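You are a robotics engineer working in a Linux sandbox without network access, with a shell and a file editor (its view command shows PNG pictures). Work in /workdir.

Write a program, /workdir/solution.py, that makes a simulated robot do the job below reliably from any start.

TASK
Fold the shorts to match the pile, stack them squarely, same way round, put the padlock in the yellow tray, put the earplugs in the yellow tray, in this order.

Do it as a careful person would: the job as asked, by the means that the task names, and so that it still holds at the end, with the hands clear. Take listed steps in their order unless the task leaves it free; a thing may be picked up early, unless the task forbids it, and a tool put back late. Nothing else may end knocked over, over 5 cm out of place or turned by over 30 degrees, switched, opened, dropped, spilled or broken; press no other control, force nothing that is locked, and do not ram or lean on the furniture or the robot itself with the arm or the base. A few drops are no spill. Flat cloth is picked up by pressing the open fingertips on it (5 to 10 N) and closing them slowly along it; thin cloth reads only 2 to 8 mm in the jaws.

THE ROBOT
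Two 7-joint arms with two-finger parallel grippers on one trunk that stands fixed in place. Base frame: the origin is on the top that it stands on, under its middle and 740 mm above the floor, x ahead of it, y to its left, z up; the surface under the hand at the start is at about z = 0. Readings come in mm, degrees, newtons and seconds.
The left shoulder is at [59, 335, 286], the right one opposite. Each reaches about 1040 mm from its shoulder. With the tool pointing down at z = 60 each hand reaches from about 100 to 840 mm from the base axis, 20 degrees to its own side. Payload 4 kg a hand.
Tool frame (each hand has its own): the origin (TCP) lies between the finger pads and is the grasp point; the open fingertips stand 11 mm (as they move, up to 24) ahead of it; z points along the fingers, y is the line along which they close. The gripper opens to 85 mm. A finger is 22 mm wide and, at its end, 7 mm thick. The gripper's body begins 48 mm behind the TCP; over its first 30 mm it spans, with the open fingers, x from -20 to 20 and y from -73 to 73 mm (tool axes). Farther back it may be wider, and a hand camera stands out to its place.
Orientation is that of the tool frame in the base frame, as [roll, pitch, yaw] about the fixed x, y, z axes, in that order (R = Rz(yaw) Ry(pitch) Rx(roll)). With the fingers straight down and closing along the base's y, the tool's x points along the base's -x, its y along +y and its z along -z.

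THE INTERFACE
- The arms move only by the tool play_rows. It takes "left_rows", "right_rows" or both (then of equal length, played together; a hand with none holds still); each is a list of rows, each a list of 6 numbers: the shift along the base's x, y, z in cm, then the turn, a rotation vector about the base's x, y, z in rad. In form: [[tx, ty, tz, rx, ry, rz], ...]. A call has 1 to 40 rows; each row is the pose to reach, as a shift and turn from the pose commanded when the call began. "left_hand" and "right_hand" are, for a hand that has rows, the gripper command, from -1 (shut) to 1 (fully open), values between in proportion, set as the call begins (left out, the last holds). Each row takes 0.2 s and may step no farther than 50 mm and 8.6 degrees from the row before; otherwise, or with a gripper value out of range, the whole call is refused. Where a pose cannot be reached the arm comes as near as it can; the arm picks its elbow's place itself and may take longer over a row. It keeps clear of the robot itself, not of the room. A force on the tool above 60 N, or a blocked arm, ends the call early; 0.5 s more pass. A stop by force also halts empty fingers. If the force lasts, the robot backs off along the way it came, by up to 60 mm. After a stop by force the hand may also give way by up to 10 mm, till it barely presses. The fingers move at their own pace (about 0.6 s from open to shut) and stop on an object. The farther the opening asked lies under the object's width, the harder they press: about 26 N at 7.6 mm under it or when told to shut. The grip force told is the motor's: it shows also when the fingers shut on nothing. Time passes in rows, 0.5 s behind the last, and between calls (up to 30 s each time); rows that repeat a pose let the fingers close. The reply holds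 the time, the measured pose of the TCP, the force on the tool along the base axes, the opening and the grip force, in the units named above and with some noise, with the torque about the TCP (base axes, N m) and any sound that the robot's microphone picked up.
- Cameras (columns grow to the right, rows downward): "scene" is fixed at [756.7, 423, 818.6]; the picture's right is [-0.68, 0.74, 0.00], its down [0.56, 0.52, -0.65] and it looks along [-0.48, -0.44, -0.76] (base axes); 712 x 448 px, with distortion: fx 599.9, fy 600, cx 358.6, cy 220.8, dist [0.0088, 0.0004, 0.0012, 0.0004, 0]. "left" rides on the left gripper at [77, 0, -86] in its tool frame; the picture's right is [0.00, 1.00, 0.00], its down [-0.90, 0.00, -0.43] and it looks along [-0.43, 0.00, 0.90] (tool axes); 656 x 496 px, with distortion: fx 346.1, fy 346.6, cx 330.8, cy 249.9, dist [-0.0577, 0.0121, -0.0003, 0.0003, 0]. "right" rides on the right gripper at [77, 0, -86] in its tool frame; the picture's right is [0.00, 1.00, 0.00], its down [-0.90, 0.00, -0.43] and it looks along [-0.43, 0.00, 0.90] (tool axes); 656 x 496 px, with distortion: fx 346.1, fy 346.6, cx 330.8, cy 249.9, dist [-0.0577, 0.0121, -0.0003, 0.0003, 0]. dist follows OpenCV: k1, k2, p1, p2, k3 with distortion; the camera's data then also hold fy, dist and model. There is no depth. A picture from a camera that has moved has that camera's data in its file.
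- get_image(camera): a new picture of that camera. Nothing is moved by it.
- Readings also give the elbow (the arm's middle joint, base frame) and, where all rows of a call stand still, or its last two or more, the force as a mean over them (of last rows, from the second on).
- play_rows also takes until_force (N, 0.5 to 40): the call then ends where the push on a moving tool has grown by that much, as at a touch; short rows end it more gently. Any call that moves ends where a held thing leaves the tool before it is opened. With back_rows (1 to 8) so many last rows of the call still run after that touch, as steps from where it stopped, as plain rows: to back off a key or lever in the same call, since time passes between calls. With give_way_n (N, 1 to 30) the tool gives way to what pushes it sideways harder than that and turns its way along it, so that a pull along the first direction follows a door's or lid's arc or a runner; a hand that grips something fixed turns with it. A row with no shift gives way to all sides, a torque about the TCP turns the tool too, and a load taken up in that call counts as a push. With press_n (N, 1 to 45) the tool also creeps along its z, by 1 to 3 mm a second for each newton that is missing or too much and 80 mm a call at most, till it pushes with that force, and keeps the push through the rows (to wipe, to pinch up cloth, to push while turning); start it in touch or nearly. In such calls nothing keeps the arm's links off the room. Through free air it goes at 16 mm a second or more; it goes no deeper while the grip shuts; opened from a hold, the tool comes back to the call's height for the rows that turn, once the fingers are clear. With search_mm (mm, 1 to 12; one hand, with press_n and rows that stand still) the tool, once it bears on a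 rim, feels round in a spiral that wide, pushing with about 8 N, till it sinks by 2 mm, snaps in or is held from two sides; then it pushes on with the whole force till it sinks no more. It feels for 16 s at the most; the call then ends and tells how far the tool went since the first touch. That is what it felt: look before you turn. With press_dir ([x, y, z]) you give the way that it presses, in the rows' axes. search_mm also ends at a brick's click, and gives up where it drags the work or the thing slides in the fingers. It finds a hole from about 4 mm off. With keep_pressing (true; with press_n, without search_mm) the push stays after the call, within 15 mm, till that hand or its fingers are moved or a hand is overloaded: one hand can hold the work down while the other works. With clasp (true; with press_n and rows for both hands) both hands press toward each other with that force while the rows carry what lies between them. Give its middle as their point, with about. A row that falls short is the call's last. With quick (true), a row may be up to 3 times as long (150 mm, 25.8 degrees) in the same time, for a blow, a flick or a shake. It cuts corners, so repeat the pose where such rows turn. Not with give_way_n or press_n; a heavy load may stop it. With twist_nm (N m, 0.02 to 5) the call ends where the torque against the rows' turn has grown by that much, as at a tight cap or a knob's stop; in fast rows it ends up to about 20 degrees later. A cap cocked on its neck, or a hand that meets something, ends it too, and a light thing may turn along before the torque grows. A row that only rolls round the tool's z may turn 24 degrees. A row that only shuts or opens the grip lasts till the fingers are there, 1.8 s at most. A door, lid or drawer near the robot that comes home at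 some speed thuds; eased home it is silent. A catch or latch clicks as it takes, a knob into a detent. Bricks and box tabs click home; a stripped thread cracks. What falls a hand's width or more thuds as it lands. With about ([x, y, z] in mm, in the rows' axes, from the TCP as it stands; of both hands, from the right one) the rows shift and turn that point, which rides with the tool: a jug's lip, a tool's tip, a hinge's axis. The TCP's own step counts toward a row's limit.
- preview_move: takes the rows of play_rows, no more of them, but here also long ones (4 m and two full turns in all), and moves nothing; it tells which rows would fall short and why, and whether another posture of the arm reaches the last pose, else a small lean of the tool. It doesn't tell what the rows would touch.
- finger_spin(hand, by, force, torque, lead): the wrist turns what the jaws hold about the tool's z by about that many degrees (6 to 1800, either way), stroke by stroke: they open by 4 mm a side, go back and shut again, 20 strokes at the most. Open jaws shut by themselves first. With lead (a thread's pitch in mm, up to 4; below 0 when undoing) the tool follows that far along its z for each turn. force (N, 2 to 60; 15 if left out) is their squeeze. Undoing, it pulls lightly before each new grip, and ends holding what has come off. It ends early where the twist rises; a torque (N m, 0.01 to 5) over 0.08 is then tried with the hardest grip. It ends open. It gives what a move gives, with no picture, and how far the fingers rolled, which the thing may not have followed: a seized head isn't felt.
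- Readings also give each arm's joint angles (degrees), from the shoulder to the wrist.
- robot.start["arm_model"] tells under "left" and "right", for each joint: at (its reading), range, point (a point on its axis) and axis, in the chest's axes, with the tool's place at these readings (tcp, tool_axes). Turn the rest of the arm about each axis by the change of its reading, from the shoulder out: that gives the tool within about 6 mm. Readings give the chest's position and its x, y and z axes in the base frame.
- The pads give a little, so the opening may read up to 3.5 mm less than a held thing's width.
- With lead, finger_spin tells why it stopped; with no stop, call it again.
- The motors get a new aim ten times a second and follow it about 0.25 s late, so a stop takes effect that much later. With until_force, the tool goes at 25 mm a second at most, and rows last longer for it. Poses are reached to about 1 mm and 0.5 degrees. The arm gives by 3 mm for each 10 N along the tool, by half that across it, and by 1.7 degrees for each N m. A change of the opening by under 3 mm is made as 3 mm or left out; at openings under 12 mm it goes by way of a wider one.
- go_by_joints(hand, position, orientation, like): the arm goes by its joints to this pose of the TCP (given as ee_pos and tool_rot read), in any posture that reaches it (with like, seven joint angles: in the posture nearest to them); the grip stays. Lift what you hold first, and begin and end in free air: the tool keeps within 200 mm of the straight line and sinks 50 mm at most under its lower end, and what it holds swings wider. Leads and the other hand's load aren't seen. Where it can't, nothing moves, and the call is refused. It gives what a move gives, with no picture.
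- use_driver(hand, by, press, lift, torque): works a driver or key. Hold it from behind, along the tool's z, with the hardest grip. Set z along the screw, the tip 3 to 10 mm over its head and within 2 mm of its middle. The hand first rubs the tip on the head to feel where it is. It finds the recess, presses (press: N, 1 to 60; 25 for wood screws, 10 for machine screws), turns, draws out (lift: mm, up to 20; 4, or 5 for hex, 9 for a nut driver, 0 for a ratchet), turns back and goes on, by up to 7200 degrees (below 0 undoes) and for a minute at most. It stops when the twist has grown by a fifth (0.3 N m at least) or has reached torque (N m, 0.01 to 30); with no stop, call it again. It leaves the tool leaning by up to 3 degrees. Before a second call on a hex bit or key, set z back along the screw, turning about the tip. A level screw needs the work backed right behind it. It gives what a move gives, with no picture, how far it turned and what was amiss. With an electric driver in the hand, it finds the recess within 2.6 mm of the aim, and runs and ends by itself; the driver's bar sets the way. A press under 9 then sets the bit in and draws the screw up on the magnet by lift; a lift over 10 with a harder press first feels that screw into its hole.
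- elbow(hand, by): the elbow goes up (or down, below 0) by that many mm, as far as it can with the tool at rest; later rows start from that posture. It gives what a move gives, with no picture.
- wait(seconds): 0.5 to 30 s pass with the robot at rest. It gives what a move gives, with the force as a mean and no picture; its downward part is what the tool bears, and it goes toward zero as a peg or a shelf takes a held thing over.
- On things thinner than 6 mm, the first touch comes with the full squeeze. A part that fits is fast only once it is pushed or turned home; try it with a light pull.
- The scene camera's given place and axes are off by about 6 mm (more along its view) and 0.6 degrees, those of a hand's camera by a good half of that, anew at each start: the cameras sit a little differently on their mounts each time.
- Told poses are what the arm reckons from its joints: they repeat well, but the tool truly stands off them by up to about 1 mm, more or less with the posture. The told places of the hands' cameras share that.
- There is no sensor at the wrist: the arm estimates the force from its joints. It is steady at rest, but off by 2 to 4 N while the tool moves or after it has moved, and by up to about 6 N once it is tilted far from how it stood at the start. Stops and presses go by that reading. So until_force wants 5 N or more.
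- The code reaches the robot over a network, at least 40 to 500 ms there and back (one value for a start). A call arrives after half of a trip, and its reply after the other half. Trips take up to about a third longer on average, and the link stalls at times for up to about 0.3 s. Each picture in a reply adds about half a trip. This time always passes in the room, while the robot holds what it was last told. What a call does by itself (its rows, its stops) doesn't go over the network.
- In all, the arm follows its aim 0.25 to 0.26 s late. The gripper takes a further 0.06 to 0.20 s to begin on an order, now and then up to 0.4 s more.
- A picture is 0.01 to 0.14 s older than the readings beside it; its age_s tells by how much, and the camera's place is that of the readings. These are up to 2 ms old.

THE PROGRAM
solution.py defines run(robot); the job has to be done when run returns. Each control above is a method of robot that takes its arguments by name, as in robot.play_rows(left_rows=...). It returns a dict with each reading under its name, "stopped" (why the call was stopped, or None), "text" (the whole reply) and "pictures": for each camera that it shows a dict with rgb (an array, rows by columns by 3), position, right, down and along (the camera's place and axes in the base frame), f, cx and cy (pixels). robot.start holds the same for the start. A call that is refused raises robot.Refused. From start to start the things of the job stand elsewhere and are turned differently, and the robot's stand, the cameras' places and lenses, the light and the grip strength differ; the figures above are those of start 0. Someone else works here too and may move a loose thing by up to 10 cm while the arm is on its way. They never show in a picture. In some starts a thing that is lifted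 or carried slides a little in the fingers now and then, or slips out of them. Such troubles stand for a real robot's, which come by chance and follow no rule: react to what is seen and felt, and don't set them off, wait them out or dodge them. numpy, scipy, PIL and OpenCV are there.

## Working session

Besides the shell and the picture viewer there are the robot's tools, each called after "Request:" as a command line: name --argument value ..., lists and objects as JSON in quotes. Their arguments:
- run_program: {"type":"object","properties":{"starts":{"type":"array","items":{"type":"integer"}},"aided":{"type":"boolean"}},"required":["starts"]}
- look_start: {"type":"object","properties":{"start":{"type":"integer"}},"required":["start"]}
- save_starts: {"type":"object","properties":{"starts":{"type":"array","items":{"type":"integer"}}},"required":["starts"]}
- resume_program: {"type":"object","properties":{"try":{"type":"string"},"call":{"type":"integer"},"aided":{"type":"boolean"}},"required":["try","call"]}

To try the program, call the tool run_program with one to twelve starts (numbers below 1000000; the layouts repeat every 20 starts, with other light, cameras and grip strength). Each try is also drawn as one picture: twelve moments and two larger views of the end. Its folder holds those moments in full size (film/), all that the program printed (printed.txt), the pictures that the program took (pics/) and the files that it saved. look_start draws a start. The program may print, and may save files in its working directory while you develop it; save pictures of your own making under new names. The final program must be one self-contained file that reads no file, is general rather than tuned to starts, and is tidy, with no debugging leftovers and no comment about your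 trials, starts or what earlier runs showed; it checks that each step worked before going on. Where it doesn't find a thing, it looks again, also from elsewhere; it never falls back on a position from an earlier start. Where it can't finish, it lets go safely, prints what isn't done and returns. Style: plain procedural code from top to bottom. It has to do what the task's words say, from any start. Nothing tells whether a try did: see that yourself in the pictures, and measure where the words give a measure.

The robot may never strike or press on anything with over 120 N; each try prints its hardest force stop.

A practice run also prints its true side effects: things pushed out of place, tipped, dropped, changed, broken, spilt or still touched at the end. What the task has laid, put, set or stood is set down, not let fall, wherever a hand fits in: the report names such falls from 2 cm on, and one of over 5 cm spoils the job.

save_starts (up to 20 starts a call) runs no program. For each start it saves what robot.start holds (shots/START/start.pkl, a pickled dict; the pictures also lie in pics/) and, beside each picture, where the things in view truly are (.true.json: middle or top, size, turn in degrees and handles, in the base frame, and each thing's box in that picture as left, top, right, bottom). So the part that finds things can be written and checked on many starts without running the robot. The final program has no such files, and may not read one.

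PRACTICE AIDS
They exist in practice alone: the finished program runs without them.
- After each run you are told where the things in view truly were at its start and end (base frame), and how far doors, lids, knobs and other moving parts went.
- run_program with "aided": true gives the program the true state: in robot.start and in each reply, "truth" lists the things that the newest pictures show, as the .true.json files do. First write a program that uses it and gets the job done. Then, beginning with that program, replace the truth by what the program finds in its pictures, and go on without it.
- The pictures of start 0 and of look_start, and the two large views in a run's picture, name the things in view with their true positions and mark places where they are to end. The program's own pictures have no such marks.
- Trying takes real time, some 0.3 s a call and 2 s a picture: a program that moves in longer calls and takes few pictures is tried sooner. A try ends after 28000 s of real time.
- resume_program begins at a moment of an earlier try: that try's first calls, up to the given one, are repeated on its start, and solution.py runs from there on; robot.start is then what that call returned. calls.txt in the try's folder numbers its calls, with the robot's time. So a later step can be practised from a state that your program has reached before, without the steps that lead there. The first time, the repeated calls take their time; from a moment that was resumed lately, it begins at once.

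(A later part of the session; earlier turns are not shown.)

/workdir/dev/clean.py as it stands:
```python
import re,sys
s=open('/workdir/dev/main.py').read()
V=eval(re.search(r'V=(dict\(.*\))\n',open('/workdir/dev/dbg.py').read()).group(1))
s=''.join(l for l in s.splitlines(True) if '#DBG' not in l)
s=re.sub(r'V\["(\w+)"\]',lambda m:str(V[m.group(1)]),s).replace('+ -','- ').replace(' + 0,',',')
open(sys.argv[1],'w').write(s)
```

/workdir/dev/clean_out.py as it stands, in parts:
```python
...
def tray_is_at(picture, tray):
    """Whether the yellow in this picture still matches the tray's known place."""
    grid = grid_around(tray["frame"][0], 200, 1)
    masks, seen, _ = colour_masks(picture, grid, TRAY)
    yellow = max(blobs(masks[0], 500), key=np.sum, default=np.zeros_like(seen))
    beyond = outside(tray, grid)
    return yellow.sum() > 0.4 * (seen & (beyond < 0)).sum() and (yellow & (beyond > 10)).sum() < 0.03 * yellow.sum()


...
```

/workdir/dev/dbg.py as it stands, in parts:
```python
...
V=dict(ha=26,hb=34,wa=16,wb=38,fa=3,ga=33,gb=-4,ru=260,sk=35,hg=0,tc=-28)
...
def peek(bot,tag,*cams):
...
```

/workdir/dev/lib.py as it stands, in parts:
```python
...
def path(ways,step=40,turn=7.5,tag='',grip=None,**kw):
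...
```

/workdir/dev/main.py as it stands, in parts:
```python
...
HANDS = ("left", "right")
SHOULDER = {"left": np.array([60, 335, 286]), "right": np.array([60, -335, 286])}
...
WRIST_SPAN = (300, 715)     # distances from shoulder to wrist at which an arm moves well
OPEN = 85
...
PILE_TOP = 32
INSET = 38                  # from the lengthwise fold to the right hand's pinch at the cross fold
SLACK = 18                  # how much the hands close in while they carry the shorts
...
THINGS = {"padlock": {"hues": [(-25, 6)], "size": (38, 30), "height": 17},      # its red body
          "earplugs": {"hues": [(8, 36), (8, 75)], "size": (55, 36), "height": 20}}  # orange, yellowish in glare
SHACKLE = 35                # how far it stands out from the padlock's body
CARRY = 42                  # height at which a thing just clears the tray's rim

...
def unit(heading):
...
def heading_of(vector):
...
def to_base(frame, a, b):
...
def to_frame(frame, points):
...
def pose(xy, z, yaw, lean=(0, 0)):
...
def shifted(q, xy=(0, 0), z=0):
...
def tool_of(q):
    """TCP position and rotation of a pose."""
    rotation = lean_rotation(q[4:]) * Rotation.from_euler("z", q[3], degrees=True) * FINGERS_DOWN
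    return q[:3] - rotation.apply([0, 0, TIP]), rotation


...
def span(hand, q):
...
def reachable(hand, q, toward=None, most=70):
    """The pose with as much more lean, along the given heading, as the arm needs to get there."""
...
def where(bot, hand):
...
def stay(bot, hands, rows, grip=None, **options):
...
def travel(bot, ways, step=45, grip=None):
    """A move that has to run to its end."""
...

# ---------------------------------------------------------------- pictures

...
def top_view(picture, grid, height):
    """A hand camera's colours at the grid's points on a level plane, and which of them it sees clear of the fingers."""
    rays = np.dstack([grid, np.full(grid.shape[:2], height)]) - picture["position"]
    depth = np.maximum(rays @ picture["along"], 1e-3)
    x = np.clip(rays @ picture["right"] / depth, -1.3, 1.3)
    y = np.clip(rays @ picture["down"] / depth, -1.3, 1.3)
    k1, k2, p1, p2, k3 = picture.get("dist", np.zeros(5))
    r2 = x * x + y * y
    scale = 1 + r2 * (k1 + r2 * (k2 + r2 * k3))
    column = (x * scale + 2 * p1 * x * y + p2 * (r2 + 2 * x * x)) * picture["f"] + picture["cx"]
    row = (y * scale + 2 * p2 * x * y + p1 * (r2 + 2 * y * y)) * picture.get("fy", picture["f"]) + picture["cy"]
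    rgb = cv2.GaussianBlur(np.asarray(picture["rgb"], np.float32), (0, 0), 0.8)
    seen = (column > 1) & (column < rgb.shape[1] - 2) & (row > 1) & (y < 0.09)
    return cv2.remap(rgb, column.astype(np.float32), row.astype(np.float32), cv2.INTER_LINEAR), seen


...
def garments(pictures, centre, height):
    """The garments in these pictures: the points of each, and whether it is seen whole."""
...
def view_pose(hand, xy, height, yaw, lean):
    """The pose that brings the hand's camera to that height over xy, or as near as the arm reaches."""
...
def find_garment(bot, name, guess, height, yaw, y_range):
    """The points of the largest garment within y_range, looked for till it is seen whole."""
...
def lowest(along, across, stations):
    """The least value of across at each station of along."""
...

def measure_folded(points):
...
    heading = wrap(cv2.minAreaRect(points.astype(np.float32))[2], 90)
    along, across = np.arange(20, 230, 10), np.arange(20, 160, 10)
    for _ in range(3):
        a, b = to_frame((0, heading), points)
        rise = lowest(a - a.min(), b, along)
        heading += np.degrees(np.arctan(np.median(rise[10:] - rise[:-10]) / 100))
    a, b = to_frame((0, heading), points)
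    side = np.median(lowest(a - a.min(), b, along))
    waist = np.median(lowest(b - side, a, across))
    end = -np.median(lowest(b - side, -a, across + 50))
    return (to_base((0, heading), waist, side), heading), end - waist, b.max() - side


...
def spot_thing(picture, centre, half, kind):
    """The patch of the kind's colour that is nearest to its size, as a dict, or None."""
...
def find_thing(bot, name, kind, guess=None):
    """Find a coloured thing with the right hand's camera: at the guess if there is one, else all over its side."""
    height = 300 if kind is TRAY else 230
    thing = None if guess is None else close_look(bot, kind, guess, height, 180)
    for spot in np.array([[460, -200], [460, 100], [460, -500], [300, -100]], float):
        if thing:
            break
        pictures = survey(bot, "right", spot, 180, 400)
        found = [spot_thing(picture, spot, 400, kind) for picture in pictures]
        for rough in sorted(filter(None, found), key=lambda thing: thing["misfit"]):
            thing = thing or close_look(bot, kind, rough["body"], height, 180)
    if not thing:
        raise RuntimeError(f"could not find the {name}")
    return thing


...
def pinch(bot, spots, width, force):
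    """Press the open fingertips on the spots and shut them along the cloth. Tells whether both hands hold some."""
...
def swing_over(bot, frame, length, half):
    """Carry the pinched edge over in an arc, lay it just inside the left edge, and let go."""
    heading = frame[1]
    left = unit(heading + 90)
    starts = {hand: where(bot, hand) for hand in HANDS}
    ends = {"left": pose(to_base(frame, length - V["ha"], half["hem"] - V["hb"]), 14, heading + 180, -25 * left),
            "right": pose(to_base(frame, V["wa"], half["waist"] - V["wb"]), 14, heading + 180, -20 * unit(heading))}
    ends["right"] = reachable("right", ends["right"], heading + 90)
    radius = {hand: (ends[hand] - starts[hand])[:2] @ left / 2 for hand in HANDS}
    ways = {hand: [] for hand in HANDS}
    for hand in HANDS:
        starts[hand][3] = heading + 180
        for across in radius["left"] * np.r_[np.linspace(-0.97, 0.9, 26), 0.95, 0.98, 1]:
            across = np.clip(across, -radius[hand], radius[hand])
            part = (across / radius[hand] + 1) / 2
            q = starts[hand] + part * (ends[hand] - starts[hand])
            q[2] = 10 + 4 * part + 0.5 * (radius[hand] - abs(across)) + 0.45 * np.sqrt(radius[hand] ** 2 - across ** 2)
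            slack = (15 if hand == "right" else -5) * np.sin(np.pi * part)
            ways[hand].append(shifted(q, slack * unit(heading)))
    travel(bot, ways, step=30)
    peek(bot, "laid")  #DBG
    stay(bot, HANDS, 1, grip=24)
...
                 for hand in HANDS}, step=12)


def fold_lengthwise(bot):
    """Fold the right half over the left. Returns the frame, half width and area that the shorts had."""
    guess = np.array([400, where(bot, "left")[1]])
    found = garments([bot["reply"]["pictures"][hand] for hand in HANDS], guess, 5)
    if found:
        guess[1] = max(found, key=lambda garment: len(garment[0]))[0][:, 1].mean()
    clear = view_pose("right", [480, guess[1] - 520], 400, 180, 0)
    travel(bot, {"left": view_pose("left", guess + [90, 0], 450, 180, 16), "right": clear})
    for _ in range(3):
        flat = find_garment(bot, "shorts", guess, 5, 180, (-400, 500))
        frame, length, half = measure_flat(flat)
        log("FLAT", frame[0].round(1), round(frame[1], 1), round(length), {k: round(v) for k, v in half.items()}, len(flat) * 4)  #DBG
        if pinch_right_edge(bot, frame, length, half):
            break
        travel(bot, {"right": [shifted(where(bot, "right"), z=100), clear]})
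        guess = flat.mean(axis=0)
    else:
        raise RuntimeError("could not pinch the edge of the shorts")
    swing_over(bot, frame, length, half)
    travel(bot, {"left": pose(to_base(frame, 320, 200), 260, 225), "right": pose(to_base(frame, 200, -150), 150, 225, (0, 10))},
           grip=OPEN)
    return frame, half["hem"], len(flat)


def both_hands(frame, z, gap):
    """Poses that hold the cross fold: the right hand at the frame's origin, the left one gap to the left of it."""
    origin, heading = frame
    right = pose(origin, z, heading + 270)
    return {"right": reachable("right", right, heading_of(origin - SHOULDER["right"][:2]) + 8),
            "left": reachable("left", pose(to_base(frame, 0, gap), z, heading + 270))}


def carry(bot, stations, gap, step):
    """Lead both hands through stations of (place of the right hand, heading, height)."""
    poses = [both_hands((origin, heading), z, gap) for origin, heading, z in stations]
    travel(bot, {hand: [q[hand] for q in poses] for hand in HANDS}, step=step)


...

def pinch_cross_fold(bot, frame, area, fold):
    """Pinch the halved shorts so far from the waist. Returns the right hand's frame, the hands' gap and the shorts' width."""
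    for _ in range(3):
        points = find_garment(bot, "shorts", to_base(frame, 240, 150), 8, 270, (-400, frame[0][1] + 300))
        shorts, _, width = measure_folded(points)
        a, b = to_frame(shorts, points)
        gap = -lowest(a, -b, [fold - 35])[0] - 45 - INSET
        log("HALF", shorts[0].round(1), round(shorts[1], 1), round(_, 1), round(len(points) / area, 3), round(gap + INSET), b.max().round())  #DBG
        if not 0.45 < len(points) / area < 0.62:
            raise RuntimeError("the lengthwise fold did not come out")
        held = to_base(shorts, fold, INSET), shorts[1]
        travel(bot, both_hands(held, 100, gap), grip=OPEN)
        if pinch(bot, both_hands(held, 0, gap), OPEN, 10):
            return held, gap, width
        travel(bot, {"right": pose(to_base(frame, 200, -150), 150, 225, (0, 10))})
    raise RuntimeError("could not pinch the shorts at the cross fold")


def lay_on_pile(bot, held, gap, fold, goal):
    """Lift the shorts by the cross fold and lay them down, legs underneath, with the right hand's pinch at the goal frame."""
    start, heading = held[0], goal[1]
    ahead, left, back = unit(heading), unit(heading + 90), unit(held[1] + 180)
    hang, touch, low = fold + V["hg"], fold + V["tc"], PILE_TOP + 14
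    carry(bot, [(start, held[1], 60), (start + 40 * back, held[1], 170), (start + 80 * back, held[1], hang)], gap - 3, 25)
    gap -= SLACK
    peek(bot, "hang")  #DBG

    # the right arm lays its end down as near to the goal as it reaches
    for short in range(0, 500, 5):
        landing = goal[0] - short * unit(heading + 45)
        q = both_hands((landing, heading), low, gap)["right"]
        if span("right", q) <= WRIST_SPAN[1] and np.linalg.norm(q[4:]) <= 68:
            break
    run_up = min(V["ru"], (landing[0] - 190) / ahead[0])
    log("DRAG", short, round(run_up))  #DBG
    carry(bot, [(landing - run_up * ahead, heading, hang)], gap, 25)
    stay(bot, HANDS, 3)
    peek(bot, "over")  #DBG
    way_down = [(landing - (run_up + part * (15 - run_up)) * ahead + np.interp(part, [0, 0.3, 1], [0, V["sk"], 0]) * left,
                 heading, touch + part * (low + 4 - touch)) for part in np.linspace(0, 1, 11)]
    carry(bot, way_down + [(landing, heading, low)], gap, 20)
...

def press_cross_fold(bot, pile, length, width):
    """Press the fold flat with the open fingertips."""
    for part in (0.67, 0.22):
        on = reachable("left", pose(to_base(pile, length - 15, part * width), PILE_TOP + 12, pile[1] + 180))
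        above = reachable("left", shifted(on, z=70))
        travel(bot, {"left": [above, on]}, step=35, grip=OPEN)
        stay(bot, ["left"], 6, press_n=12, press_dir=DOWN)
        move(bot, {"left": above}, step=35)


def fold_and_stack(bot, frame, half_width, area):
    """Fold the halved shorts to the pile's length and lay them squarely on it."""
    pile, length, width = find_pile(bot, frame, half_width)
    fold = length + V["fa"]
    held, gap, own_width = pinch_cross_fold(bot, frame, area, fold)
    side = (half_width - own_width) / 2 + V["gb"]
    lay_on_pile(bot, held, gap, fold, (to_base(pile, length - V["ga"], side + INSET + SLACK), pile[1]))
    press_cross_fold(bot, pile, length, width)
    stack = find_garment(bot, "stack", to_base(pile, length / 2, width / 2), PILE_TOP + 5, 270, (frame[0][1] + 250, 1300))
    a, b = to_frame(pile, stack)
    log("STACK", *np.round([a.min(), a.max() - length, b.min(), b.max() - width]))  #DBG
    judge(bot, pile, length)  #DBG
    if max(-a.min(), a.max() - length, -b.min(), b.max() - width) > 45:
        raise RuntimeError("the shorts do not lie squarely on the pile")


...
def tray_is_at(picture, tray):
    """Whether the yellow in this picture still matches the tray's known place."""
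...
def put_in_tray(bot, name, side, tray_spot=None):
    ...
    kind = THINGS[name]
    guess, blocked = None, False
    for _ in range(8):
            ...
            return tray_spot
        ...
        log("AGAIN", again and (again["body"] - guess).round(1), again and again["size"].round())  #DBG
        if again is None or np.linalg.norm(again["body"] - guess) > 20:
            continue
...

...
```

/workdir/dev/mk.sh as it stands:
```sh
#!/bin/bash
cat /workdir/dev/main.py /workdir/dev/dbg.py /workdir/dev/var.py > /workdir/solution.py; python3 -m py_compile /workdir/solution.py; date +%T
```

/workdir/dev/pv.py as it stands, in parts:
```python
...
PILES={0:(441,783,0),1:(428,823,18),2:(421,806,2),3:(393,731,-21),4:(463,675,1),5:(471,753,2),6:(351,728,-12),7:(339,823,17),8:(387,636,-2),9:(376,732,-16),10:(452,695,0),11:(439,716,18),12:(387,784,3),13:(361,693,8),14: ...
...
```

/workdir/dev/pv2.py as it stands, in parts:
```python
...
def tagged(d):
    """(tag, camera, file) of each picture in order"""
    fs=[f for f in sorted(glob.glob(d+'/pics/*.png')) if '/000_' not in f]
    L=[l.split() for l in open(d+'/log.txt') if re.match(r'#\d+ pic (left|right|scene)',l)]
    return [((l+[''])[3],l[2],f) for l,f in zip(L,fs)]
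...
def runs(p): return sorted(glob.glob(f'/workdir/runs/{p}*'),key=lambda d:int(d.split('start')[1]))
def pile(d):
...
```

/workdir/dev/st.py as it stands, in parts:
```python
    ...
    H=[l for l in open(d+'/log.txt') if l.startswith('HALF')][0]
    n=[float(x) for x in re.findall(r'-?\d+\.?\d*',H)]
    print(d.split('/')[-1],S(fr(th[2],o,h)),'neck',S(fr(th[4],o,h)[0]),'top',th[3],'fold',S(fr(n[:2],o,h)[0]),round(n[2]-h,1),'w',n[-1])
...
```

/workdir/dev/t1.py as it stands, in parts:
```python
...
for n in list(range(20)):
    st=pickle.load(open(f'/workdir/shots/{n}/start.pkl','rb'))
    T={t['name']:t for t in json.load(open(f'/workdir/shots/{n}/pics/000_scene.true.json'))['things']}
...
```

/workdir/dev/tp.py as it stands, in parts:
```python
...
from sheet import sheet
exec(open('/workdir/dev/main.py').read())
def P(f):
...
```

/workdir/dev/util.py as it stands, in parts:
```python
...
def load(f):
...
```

View /workdir/dev/s.jpg

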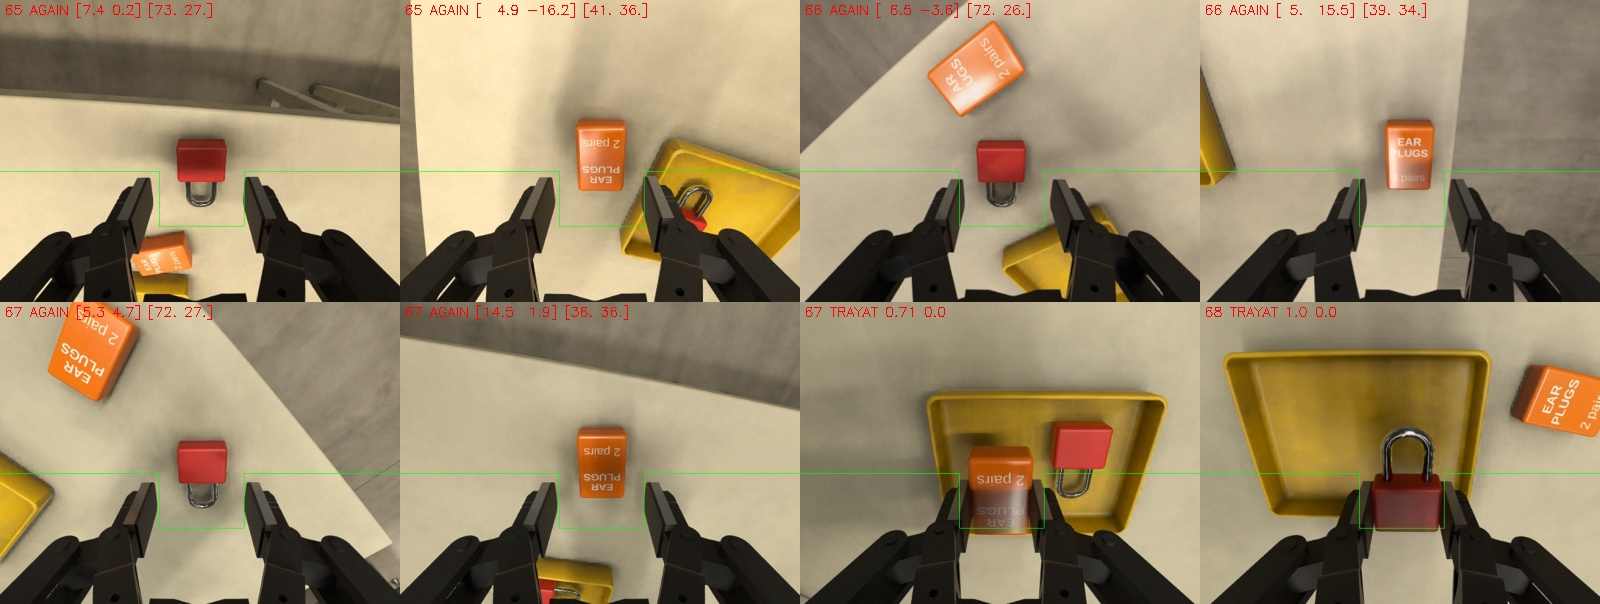

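```bash
cd /workdir; cp dev/main.py dev/main_020.py; cat > dev/ed.py <<'EOF'
s=open('/workdir/dev/main.py').read()
def rep(a,b):
    global s
    assert s.count(a)==1,(s.count(a),a)
    s=s.replace(a,b)
def between(a,b,new):
    global s
    i=s.index(a); j=s.index(b,i) if b else len(s)
    s=s[:i]+new+s[j:]
def save(): open('/workdir/dev/main.py','w').write(s)
EOF
python3 - <<'EOF'
exec(open('/workdir/dev/ed.py').read())
rep("CARRY = 42  ","CARRY = 48  ")
rep('''    seen = (column > 1) & (column < rgb.shape[1] - 2) & (row > 1) & (y < 0.09)''','''    seen = (column > 1) & (column < rgb.shape[1] - 2) & (row > 1) & (y < np.where(np.abs(x) < 0.19, 0.35, 0.09))''')
rep('''        guess[1] = max(found, key=lambda garment: len(garment[0]))[0][:, 1].mean()
    clear = view_pose("right", [480, guess[1] - 520], 400, 180, 0)
''','''        guess[1] = np.vstack([points for points, _ in found])[:, 1].mean()
    clear = view_pose("right", [530, max(guess[1] - 450, SHOULDER["right"][1])], 380, 180, 0)
''')
rep('''    travel(bot, {hand: [shifted(ends[hand], 15 * left, 14), shifted(ends[hand], 20 * left + [10, 0], 60)]
                 for hand in HANDS}, step=12)
''','''    travel(bot, {hand: [reachable(hand, shifted(ends[hand], aside * left, up), heading + 90) for aside, up in ((15, 14), (20, 60))]
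                 for hand in HANDS}, step=12)
''')
rep("[460, -500]","[460, -360]")
between('def pinch_cross_fold','def press_cross_fold','''def pinch_cross_fold(bot, frame, area, fold):
    """Pinch the halved shorts so far from the waist.

    Returns the frame at the right hand, and from there the distances to the left hand and to the middle of the shorts.
    """
    for _ in range(3):
        points = find_garment(bot, "shorts", to_base(frame, 240, 150), 8, 270, (-400, frame[0][1] + 300))
        if not 0.45 < len(points) / area < 0.62:
            raise RuntimeError("the lengthwise fold did not come out")
        a, b = to_frame(frame, points)
        waist = np.median(lowest(b, a, np.arange(20, 160, 10)))
        edge = lowest(a, b, waist + np.array([25, fold - 45]))
        gap = -lowest(a, -b, [waist + fold - 35])[0] - 45 - edge[1] - INSET
        log("HALF", to_base(frame, waist, edge[0]).round(1), round(frame[1], 1), round(len(points) / area, 3), edge.round(), round(gap + INSET), (b.max() - edge.min()).round())  #DBG
        held = to_base(frame, waist + fold, edge[1] + INSET), frame[1]
        travel(bot, both_hands(held, 100, gap), grip=OPEN)
        if pinch(bot, both_hands(held, 0, gap), OPEN, 10):
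            return held, gap, (edge.min() + b.max()) / 2 - edge[1] - INSET
        travel(bot, {"right": pose(to_base(frame, 200, -150), 150, 225, (0, 10))})
    raise RuntimeError("could not pinch the shorts at the cross fold")


def way_down(landing, heading, fold):
    """The right hand's stations from hanging to landing. They draw the legs out under the fold, a little to the left."""
    ahead, left = unit(heading), unit(heading + 90)
    run_up = min(260, (landing[0] - 190) / ahead[0])
    stations = [(landing - run_up * ahead, heading, fold)]
    for part in np.linspace(0, 1, 11):
        back, aside = run_up + part * (15 - run_up), np.interp(part, [0, 0.3, 1], [0, V["sk"], 0])
        stations.append((landing - back * ahead + aside * left, heading, np.interp(part, [0, 1], [fold - 28, LOW + 4])))
    return stations + [(landing, heading, LOW)]


def lay_on_pile(bot, held, gap, fold, goal):
    """Lift the shorts by the cross fold and lay them down, legs underneath, with the right hand's pinch at the goal frame."""
    heading = goal[1]
    ahead, left = unit(heading), unit(heading + 90)

    # the right arm lays its end down as near to the goal as it reaches
    for short in range(0, 500, 5):
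        stations = way_down(goal[0] - short * unit(heading + 45), heading, fold)
        if all(span("right", pose(xy, z, 0, 68 * unit(right_bearing(xy)))) <= WRIST_SPAN[1] for xy, _, z in stations):
            break
    log("DRAG", short, round(np.linalg.norm(stations[0][0] - stations[-1][0])))  #DBG
    carry(bot, [(to_base(held, -back, 0), held[1], z) for back, z in ((0, 60), (40, 170), (80, fold))], gap - 3, 25)
    peek(bot, "hang")  #DBG
    carry(bot, stations[:1], gap - SLACK, 25)
    stay(bot, HANDS, 3)
    peek(bot, "over")  #DBG
    carry(bot, stations[1:], gap - SLACK, 20)
    peek(bot, "lay")  #DBG
    here = where(bot, "right")
    stay(bot, ["right"], 1, grip=44)
    travel(bot, {"right": [shifted(here, 14 * ahead, 10), shifted(here, 14 * ahead - 30 * left, 70)]}, step=15)
    travel(bot, {"right": pose((450, held[0][1] - 140), 250, 225, (0, 10))}, grip=OPEN)
    peek(bot, "rfree")  #DBG

    # the left hand draws them the rest of the way, and a little farther as they trail behind it
    trail = min(short / 100, 1)
    end = reachable("left", pose(to_base(goal, V["tu"] * trail, gap - SLACK + V["tv"] * trail), LOW, heading + 270))
    travel(bot, {"left": end}, step=12)
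    peek(bot, "drag")  #DBG
    stay(bot, ["left"], 1, grip=30)
    travel(bot, {"left": [reachable("left", shifted(end, 35 * ahead, z)) for z in (22, 70)]}, step=15)


''')
between('def both_hands','def carry','''def right_bearing(xy):
    """The heading along which the right hand leans to reach far across."""
    return heading_of(xy - SHOULDER["right"][:2]) + 8


def both_hands(frame, z, gap):
    """Poses that hold the cross fold: the right hand at the frame's origin, the left one gap to the left of it."""
    origin, heading = frame
    return {"right": reachable("right", pose(origin, z, heading + 270), right_bearing(origin)),
            "left": reachable("left", pose(to_base(frame, 0, gap), z, heading + 270))}


''')
rep('''    held, gap, own_width = pinch_cross_fold(bot, frame, area, fold)
    side = (half_width - own_width) / 2 + V["gb"]
    lay_on_pile(bot, held, gap, fold, (to_base(pile, length - V["ga"], side + INSET + SLACK), pile[1]))
''','''    held, gap, middle = pinch_cross_fold(bot, frame, area, fold)
    lay_on_pile(bot, held, gap, fold, (to_base(pile, length - V["ga"], width / 2 - middle + SLACK + V["gb"]), pile[1]))
''')
rep("INSET = 38 ","LOW = PILE_TOP + 14         # height at which the cross fold is let go\nINSET = 38 ")
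rep('''np.linalg.norm(again["body"] - guess) > 20''','''np.linalg.norm(again["body"] - guess) > 10''')
rep('''def measure_folded(points):
    """Frame of a garment folded lengthwise, with its origin where that fold meets the waist; its length and width."""''','''def measure_folded(points):
    """Frame of a folded garment, with its origin where the lengthwise fold meets the waist; its length and width."""''')
save()
d=open('/workdir/dev/dbg.py').read()
import re
d=re.sub(r'V=dict\(.*\)\n','V=dict(ha=26,hb=34,wa=16,wb=38,fa=3,ga=33,gb=0,sk=35,tu=2,tv=7)\n',d,count=1)
open('/workdir/dev/dbg.py','w').write(d)
EOF
cat > dev/t3.py <<'EOF'
import sys,glob,re,json,pickle,time,numpy as np,cv2
sys.path.insert(0,'/workdir/dev')
from util import load
from pv2 import runs
from pv import PILES
exec(open('/workdir/dev/main.py').read()); V=dict(sk=35)
def P(f):
    c=load(f)
    for k in('position','right','down','along'): c[k]=np.array(c[k])
    return c
s=''
for d in runs('020'):
    L=open(d+'/log.txt').read().split('\n'); fs=[f for f in sorted(glob.glob(d+'/pics/*.png')) if '/000_' not in f]
    k=0
    for l in L:
        if re.match(r'#\d+ pic (left|right|scene)',l): k+=1
        if l.startswith('THING'): n=[float(x) for x in re.findall(r'-?\d+\.?\d*',l)]; name=l.split()[1]; tray={'frame':(np.array(n[6:8]),n[8])}
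        if l.startswith('AGAIN'):
            t=spot_thing(P(fs[k-1]),np.array(n[:2]),100,THINGS[name]); s+=f" {name[0]}{np.linalg.norm(t['body']-n[:2]):.1f}"
        if l.startswith('TRAYAT'):
            log=lambda *a: globals().__setitem__('s',s+f' T{a[1]},{a[2]}')
            tray_is_at(P(fs[k-1]),tray)
print(s)
s=''
for n in list(range(20))+list(range(100,120)):
    st=pickle.load(open(f'/workdir/shots/{n}/start.pkl','rb')); g=np.array([400,st['left_ee_pos'][1]])
    f=garments([st['pictures'][h] for h in HANDS],g,5)
    yc=[t for t in json.load(open(f'/workdir/shots/{n}/pics/000_left.true.json'))['things'] if 'work' in t['name']][0]['centre'][1]
    s+=f" {yc:.0f}:{np.vstack([p for p,_ in f])[:,1].mean() if f else -999:.0f}"
print(s)
s=''
for n,(x,y,h) in PILES.items():
    goal=to_base((np.array([x,y]),h),104,-100); t=time.time()
    for short in range(0,500,5):
        st=way_down(goal-short*unit(h+45),h,274)
        ok=[span("right", pose(xy, z, 0, 68 * unit(right_bearing(xy)))) <= WRIST_SPAN[1] for xy, _, z in st]
        if ok[-1] and 's0' not in dir(): s0=short
        if all(ok): break
    s+=f" {n}(h{h}):{s0}>{short}"; del s0
print(s,time.time()-t)
EOF
python3 dev/t3.py
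```

```text
 p7.7 T0.71,0.0 e6.6 T0.6,0.0 p8.0 T0.62,0.0 e6.4 T0.56,0.0 p5.1 T0.76,0.0 e2.8 T0.75,0.0 p2.1 T0.68,0.0 e7.6 T0.52,0.0 p2.0 T0.73,0.0 e8.6 T0.56,0.0 p2.2 T0.67,0.0 e3.1 T0.53,0.0 p1.0 T0.83,0.0 e0.7 T0.75,0.0 p2.1 T0.7,0.0 e4.2 T0.61,0.0 p63.5 p9.9 T0.61,0.0 e10.2 T0.49,0.0 p4.4 T0.69,0.0 e4.0 T0.63,0.0
 295:255 295:292 295:290 195:157 145:101 245:237 195:192 295:279 95:50 195:180 195:186 195:175 295:278 195:189 295:290 295:244 295:279 195:179 295:297 295:282 295:248 295:263 295:288 195:143 145:92 245:238 195:186 295:265 95:59 195:160 195:166 195:174 295:278 195:168 295:286 295:291 295:281 195:196 295:292 295:278
 0(h0):130>130 1(h18):195>195 2(h2):145>145 3(h-21):10>65 4(h1):40>40 5(h2):115>115 6(h-12):10>25 7(h17):160>160 8(h-2):0>0 9(h-16):15>50 10(h0):50>50 11(h18):105>105 12(h3):115>115 13(h8):25>25 14(h7):120>120 15(h4):140>140 16(h8):150>150 17(h20):120>120 18(h12):175>175 19(h5):135>135 0.0333099365234375
```

```bash
cd /workdir; python3 - <<'EOF'
exec(open('/workdir/dev/ed.py').read())
rep('''np.linalg.norm(again["body"] - guess) > 10''','''np.linalg.norm(again["body"] - guess) > 15''')
rep("yellow.sum() > 0.4 *","yellow.sum() > 0.25 *")
save()
EOF
python3 dev/clean.py dev/clean_out.py; python3 dev/undef.py dev/clean_out.py | grep -v "unused local"; bash dev/mk.sh
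```

```text
unused globals {'run'}
05:13:57
```

Request:
run_program --starts '[63,64,68,69,72,73,74,75,76,77,78,79]' --aided true

```text
start 63: the program ran to its end; ended at 196 s after 100 calls; force stops 0; side effects: none; picture: runs/021_start63/film.png
truly, at the start (base frame, mm): blue work shorts middle [372.0, 195.0, 3.0], its own corners (two of the hem, then the upper outer ends) [[610.0, -122.0, 7.0], [610.0, 512.0, 7.0], [130.0, 393.0, 7.0], [131.0, 0.0, 11.0]], the middle of its top edge [130.0, 195.0, 2.0], 100% lying open; padlock middle [544.0, -240.0, 9.0], turned 69.0 degrees; issue tray top [380.0, -195.0, 4.0], turned 90.0 degrees; earplugs middle [541.0, -174.0, 10.0], turned 86.0 degrees; yellow tray middle [380.0, -195.0, 13.0], turned 90.0 degrees
truly, at the end (base frame, mm): blue work shorts middle [394.0, 713.0, 42.0], its own corners (two of the hem, then the upper outer ends) [[413.0, 870.0, 33.0], [409.0, 901.0, 32.0], [268.0, 832.0, 25.0], [273.0, 809.0, 52.0]], the middle of its top edge [193.0, 657.0, 43.0], 32% lying open; padlock middle [409.0, -190.0, 13.0], turned -178.0 degrees; issue tray top [380.0, -195.0, 4.0], turned 90.0 degrees; earplugs middle [351.0, -191.0, 14.0], turned -180.0 degrees; yellow tray middle [380.0, -195.0, 13.0], turned 90.0 degrees; folded blue shorts middle [394.0, 731.0, 24.0], turned 69.0 degrees
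Done.

start 64: the program ran to its end; ended at 65 s after 42 calls; force stops 0; side effects: none; picture: runs/021_start64/film.png
truly, at the start (base frame, mm): blue work shorts middle [372.0, 145.0, 3.0], its own corners (two of the hem, then the upper outer ends) [[610.0, -172.0, 7.0], [610.0, 462.0, 7.0], [130.0, 343.0, 7.0], [131.0, -50.0, 11.0]], the middle of its top edge [130.0, 145.0, 2.0], 100% lying open; padlock middle [522.0, -288.0, 9.0], turned -1.0 degrees; issue tray top [380.0, -245.0, 4.0], turned 90.0 degrees; earplugs middle [591.0, -358.0, 10.0], turned 145.0 degrees; yellow tray middle [380.0, -245.0, 13.0], turned 90.0 degrees
truly, at the end (base frame, mm): blue work shorts middle [372.0, 145.0, 3.0], its own corners (two of the hem, then the upper outer ends) [[610.0, -172.0, 7.0], [610.0, 462.0, 7.0], [130.0, 343.0, 7.0], [131.0, -50.0, 11.0]], the middle of its top edge [130.0, 145.0, 2.0], 100% lying open; padlock middle [522.0, -288.0, 9.0], turned -1.0 degrees; issue tray top [380.0, -245.0, 4.0], turned 90.0 degrees; earplugs middle [591.0, -358.0, 10.0], turned 145.0 degrees; yellow tray middle [380.0, -245.0, 13.0], turned 90.0 degrees
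Stopped: could not pinch the edge of the shorts. Not done: fold the shorts and stack them; put the padlock in the tray; put the earplugs in the tray.

start 68: the program ran to its end; ended at 78 s after 50 calls; force stops 0; side effects: none; picture: runs/021_start68/film.png
truly, at the start (base frame, mm): blue work shorts middle [372.0, 95.0, 3.0], its own corners (two of the hem, then the upper outer ends) [[610.0, -222.0, 7.0], [610.0, 412.0, 7.0], [130.0, 293.0, 7.0], [131.0, -100.0, 11.0]], the middle of its top edge [130.0, 95.0, 2.0], 100% lying open; padlock middle [612.0, -283.0, 9.0], turned -137.0 degrees; issue tray top [380.0, -295.0, 4.0], turned 90.0 degrees; earplugs middle [512.0, -266.0, 10.0], turned 79.0 degrees; yellow tray middle [380.0, -295.0, 13.0], turned 90.0 degrees
truly, at the end (base frame, mm): blue work shorts middle [372.0, 95.0, 3.0], its own corners (two of the hem, then the upper outer ends) [[610.0, -222.0, 7.0], [610.0, 412.0, 7.0], [130.0, 293.0, 7.0], [131.0, -100.0, 11.0]], the middle of its top edge [130.0, 95.0, 2.0], 100% lying open; padlock middle [612.0, -283.0, 9.0], turned -137.0 degrees; issue tray top [380.0, -295.0, 4.0], turned 90.0 degrees; earplugs middle [512.0, -266.0, 10.0], turned 79.0 degrees; yellow tray middle [380.0, -295.0, 13.0], turned 90.0 degrees
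Stopped: could not pinch the edge of the shorts. Not done: fold the shorts and stack them; put the padlock in the tray; put the earplugs in the tray.

start 69: the program ran to its end; ended at 198 s after 100 calls; force stops 0; side effects: none; picture: runs/021_start69/film.png
truly, at the start (base frame, mm): blue work shorts middle [372.0, 195.0, 3.0], its own corners (two of the hem, then the upper outer ends) [[610.0, -122.0, 7.0], [610.0, 512.0, 7.0], [130.0, 393.0, 7.0], [131.0, 0.0, 11.0]], the middle of its top edge [130.0, 195.0, 2.0], 100% lying open; padlock middle [591.0, -268.0, 9.0], turned -6.0 degrees; issue tray top [380.0, -195.0, 4.0], turned 90.0 degrees; earplugs middle [514.0, -188.0, 10.0], turned -129.0 degrees; yellow tray middle [380.0, -195.0, 13.0], turned 90.0 degrees
truly, at the end (base frame, mm): blue work shorts middle [385.0, 708.0, 41.0], its own corners (two of the hem, then the upper outer ends) [[377.0, 873.0, 33.0], [352.0, 896.0, 33.0], [246.0, 803.0, 37.0], [254.0, 795.0, 55.0]], the middle of its top edge [198.0, 621.0, 48.0], 32% lying open; padlock middle [405.0, -195.0, 13.0], turned 0.0 degrees; issue tray top [380.0, -195.0, 4.0], turned 90.0 degrees; earplugs middle [348.0, -188.0, 14.0], turned 0.0 degrees; yellow tray middle [380.0, -195.0, 13.0], turned 90.0 degrees; folded blue shorts middle [377.0, 732.0, 24.0], turned 74.0 degrees; folded blue shorts middle [383.0, 737.0, 8.0], turned 71.0 degrees
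Done.

start 72: the program ran to its end; ended at 200 s after 100 calls; force stops 0; side effects: none; picture: runs/021_start72/film.png
truly, at the start (base frame, mm): blue work shorts middle [372.0, 295.0, 3.0], its own corners (two of the hem, then the upper outer ends) [[610.0, -22.0, 7.0], [610.0, 612.0, 7.0], [130.0, 493.0, 7.0], [131.0, 100.0, 11.0]], the middle of its top edge [130.0, 295.0, 2.0], 100% lying open; padlock middle [554.0, -108.0, 9.0], turned 1.0 degrees; issue tray top [380.0, -95.0, 4.0], turned 90.0 degrees; earplugs middle [403.0, -260.0, 10.0], turned 161.0 degrees; yellow tray middle [380.0, -95.0, 13.0], turned 90.0 degrees
truly, at the end (base frame, mm): blue work shorts middle [402.0, 770.0, 41.0], its own corners (two of the hem, then the upper outer ends) [[342.0, 919.0, 33.0], [320.0, 949.0, 17.0], [243.0, 821.0, 37.0], [254.0, 791.0, 60.0]], the middle of its top edge [262.0, 624.0, 36.0], 33% lying open; padlock middle [409.0, -96.0, 13.0], turned 0.0 degrees; issue tray top [380.0, -95.0, 4.0], turned 90.0 degrees; earplugs middle [351.0, -95.0, 14.0], turned -180.0 degrees; yellow tray middle [380.0, -95.0, 13.0], turned 90.0 degrees; folded blue shorts middle [388.0, 785.0, 24.0], turned 93.0 degrees
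Done.

start 73: the program ran to its end; ended at 175 s after 112 calls; force stops 0; side effects: none; picture: runs/021_start73/film.png
truly, at the start (base frame, mm): blue work shorts middle [372.0, 195.0, 3.0], its own corners (two of the hem, then the upper outer ends) [[610.0, -122.0, 7.0], [610.0, 512.0, 7.0], [130.0, 393.0, 7.0], [131.0, 0.0, 11.0]], the middle of its top edge [130.0, 195.0, 2.0], 100% lying open; padlock middle [520.0, -165.0, 9.0], turned -173.0 degrees; issue tray top [380.0, -195.0, 4.0], turned 90.0 degrees; earplugs middle [576.0, -249.0, 10.0], turned 38.0 degrees; yellow tray middle [380.0, -195.0, 13.0], turned 90.0 degrees
truly, at the end (base frame, mm): blue work shorts middle [374.0, 681.0, 43.0], its own corners (two of the hem, then the upper outer ends) [[291.0, 825.0, 33.0], [270.0, 839.0, 29.0], [212.0, 707.0, 37.0], [219.0, 705.0, 50.0]], the middle of its top edge [245.0, 519.0, 45.0], 31% lying open; padlock middle [410.0, -194.0, 13.0], turned -180.0 degrees; issue tray top [380.0, -195.0, 4.0], turned 90.0 degrees; earplugs middle [353.0, -199.0, 14.0], turned -179.0 degrees; yellow tray middle [380.0, -195.0, 13.0], turned 90.0 degrees; folded blue shorts middle [362.0, 694.0, 24.0], turned 98.0 degrees; folded blue shorts middle [366.0, 700.0, 8.0], turned 96.0 degrees
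Done.

start 74: the program ran to its end; ended at 186 s after 100 calls; force stops 0; side effects: none; picture: runs/021_start74/film.png
truly, at the start (base frame, mm): blue work shorts middle [372.0, 295.0, 3.0], its own corners (two of the hem, then the upper outer ends) [[610.0, -22.0, 7.0], [610.0, 612.0, 7.0], [130.0, 493.0, 7.0], [131.0, 100.0, 11.0]], the middle of its top edge [130.0, 295.0, 2.0], 100% lying open; padlock middle [514.0, -76.0, 9.0], turned 47.0 degrees; issue tray top [380.0, -95.0, 4.0], turned 90.0 degrees; earplugs middle [589.0, -198.0, 10.0], turned 44.0 degrees; yellow tray middle [380.0, -95.0, 13.0], turned 90.0 degrees
truly, at the end (base frame, mm): blue work shorts middle [412.0, 765.0, 41.0], its own corners (two of the hem, then the upper outer ends) [[329.0, 905.0, 33.0], [312.0, 918.0, 15.0], [250.0, 792.0, 36.0], [265.0, 799.0, 53.0]], the middle of its top edge [283.0, 616.0, 51.0], 31% lying open; padlock middle [410.0, -98.0, 13.0], turned -179.0 degrees; issue tray top [380.0, -95.0, 4.0], turned 90.0 degrees; earplugs middle [353.0, -98.0, 14.0], turned -180.0 degrees; yellow tray middle [380.0, -95.0, 13.0], turned 90.0 degrees; folded blue shorts middle [397.0, 780.0, 24.0], turned 97.0 degrees
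Done.

start 75: the program ran to its end; ended at 200 s after 100 calls; force stops 0; side effects: none; picture: runs/021_start75/film.png
truly, at the start (base frame, mm): blue work shorts middle [372.0, 295.0, 3.0], its own corners (two of the hem, then the upper outer ends) [[610.0, -22.0, 7.0], [610.0, 612.0, 7.0], [130.0, 493.0, 7.0], [131.0, 100.0, 11.0]], the middle of its top edge [130.0, 295.0, 2.0], 100% lying open; padlock middle [510.0, -99.0, 9.0], turned 86.0 degrees; issue tray top [380.0, -95.0, 4.0], turned 90.0 degrees; earplugs middle [495.0, -232.0, 10.0], turned -135.0 degrees; yellow tray middle [380.0, -95.0, 13.0], turned 90.0 degrees
truly, at the end (base frame, mm): blue work shorts middle [457.0, 775.0, 42.0], its own corners (two of the hem, then the upper outer ends) [[377.0, 926.0, 33.0], [364.0, 940.0, 44.0], [300.0, 809.0, 36.0], [304.0, 801.0, 54.0]], the middle of its top edge [326.0, 622.0, 47.0], 30% lying open; padlock middle [412.0, -97.0, 13.0], turned -179.0 degrees; issue tray top [380.0, -95.0, 4.0], turned 90.0 degrees; earplugs middle [356.0, -96.0, 14.0], turned 0.0 degrees; yellow tray middle [380.0, -95.0, 13.0], turned 90.0 degrees; folded blue shorts middle [432.0, 794.0, 24.0], turned 94.0 degrees; folded blue shorts middle [436.0, 800.0, 8.0], turned 92.0 degrees
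Done.

start 76: the program ran to its end; ended at 167 s after 102 calls; force stops 0; side effects: none; picture: runs/021_start76/film.png
truly, at the start (base frame, mm): blue work shorts middle [372.0, 295.0, 3.0], its own corners (two of the hem, then the upper outer ends) [[610.0, -22.0, 7.0], [610.0, 612.0, 7.0], [130.0, 493.0, 7.0], [131.0, 100.0, 11.0]], the middle of its top edge [130.0, 295.0, 2.0], 100% lying open; padlock middle [524.0, -200.0, 9.0], turned -96.0 degrees; issue tray top [380.0, -95.0, 4.0], turned 90.0 degrees; earplugs middle [592.0, -117.0, 10.0], turned 100.0 degrees; yellow tray middle [380.0, -95.0, 13.0], turned 90.0 degrees
truly, at the end (base frame, mm): blue work shorts middle [408.0, 790.0, 41.0], its own corners (two of the hem, then the upper outer ends) [[334.0, 928.0, 33.0], [285.0, 914.0, 27.0], [250.0, 830.0, 35.0], [258.0, 819.0, 56.0]], the middle of its top edge [277.0, 641.0, 48.0], 31% lying open; padlock middle [414.0, -102.0, 13.0], turned 0.0 degrees; issue tray top [380.0, -95.0, 4.0], turned 90.0 degrees; earplugs middle [358.0, -100.0, 14.0], turned 180.0 degrees; yellow tray middle [380.0, -95.0, 13.0], turned 90.0 degrees; folded blue shorts middle [392.0, 809.0, 24.0], turned 98.0 degrees; folded blue shorts middle [396.0, 816.0, 8.0], turned 95.0 degrees
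Done.

start 77: the program ran to its end; ended at 187 s after 99 calls; force stops 0; side effects: none; picture: runs/021_start77/film.png
truly, at the start (base frame, mm): blue work shorts middle [372.0, 195.0, 3.0], its own corners (two of the hem, then the upper outer ends) [[610.0, -122.0, 7.0], [610.0, 512.0, 7.0], [130.0, 393.0, 7.0], [131.0, 0.0, 11.0]], the middle of its top edge [130.0, 195.0, 2.0], 100% lying open; padlock middle [524.0, -198.0, 9.0], turned -12.0 degrees; issue tray top [380.0, -195.0, 4.0], turned 90.0 degrees; earplugs middle [606.0, -202.0, 10.0], turned -118.0 degrees; yellow tray middle [380.0, -195.0, 13.0], turned 90.0 degrees
truly, at the end (base frame, mm): blue work shorts middle [460.0, 718.0, 41.0], its own corners (two of the hem, then the upper outer ends) [[372.0, 838.0, 33.0], [336.0, 845.0, 33.0], [282.0, 718.0, 36.0], [298.0, 722.0, 54.0]], the middle of its top edge [339.0, 546.0, 52.0], 33% lying open; padlock middle [411.0, -196.0, 13.0], turned 0.0 degrees; issue tray top [380.0, -195.0, 4.0], turned 90.0 degrees; earplugs middle [353.0, -198.0, 14.0], turned 1.0 degrees; yellow tray middle [380.0, -195.0, 13.0], turned 90.0 degrees; folded blue shorts middle [438.0, 729.0, 24.0], turned 111.0 degrees
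Done.

start 78: the program ran to its end; ended at 186 s after 108 calls; force stops 0; side effects: none; picture: runs/021_start78/film.png
truly, at the start (base frame, mm): blue work shorts middle [372.0, 295.0, 3.0], its own corners (two of the hem, then the upper outer ends) [[610.0, -22.0, 7.0], [610.0, 612.0, 7.0], [130.0, 493.0, 7.0], [131.0, 100.0, 11.0]], the middle of its top edge [130.0, 295.0, 2.0], 100% lying open; padlock middle [546.0, -61.0, 9.0], turned 103.0 degrees; issue tray top [380.0, -95.0, 4.0], turned 90.0 degrees; earplugs middle [472.0, -255.0, 10.0], turned 173.0 degrees; yellow tray middle [380.0, -95.0, 13.0], turned 90.0 degrees
truly, at the end (base frame, mm): blue work shorts middle [401.0, 820.0, 42.0], its own corners (two of the hem, then the upper outer ends) [[308.0, 955.0, 33.0], [292.0, 985.0, 26.0], [237.0, 834.0, 34.0], [247.0, 820.0, 58.0]], the middle of its top edge [292.0, 648.0, 43.0], 31% lying open; padlock middle [412.0, -92.0, 13.0], turned -178.0 degrees; issue tray top [380.0, -95.0, 4.0], turned 90.0 degrees; earplugs middle [354.0, -96.0, 14.0], turned -179.0 degrees; yellow tray middle [380.0, -95.0, 13.0], turned 90.0 degrees; folded blue shorts middle [384.0, 834.0, 24.0], turned 102.0 degrees; folded blue shorts middle [388.0, 840.0, 8.0], turned 99.0 degrees
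Done.

start 79: the program ran to its end; ended at 208 s after 100 calls; force stops 0; side effects: none; picture: runs/021_start79/film.png
truly, at the start (base frame, mm): blue work shorts middle [372.0, 295.0, 3.0], its own corners (two of the hem, then the upper outer ends) [[610.0, -22.0, 7.0], [610.0, 612.0, 7.0], [130.0, 493.0, 7.0], [131.0, 100.0, 11.0]], the middle of its top edge [130.0, 295.0, 2.0], 100% lying open; padlock middle [513.0, -200.0, 9.0], turned -44.0 degrees; issue tray top [380.0, -95.0, 4.0], turned 90.0 degrees; earplugs middle [518.0, -95.0, 10.0], turned -21.0 degrees; yellow tray middle [380.0, -95.0, 13.0], turned 90.0 degrees
truly, at the end (base frame, mm): blue work shorts middle [412.0, 790.0, 42.0], its own corners (two of the hem, then the upper outer ends) [[327.0, 942.0, 33.0], [312.0, 952.0, 30.0], [261.0, 814.0, 34.0], [259.0, 814.0, 49.0]], the middle of its top edge [304.0, 637.0, 45.0], 30% lying open; padlock middle [413.0, -101.0, 13.0], turned -1.0 degrees; issue tray top [380.0, -95.0, 4.0], turned 90.0 degrees; earplugs middle [354.0, -95.0, 14.0], turned 0.0 degrees; yellow tray middle [380.0, -95.0, 13.0], turned 90.0 degrees; folded blue shorts middle [393.0, 800.0, 24.0], turned 95.0 degrees; folded blue shorts middle [397.0, 806.0, 8.0], turned 93.0 degrees
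Done.
```

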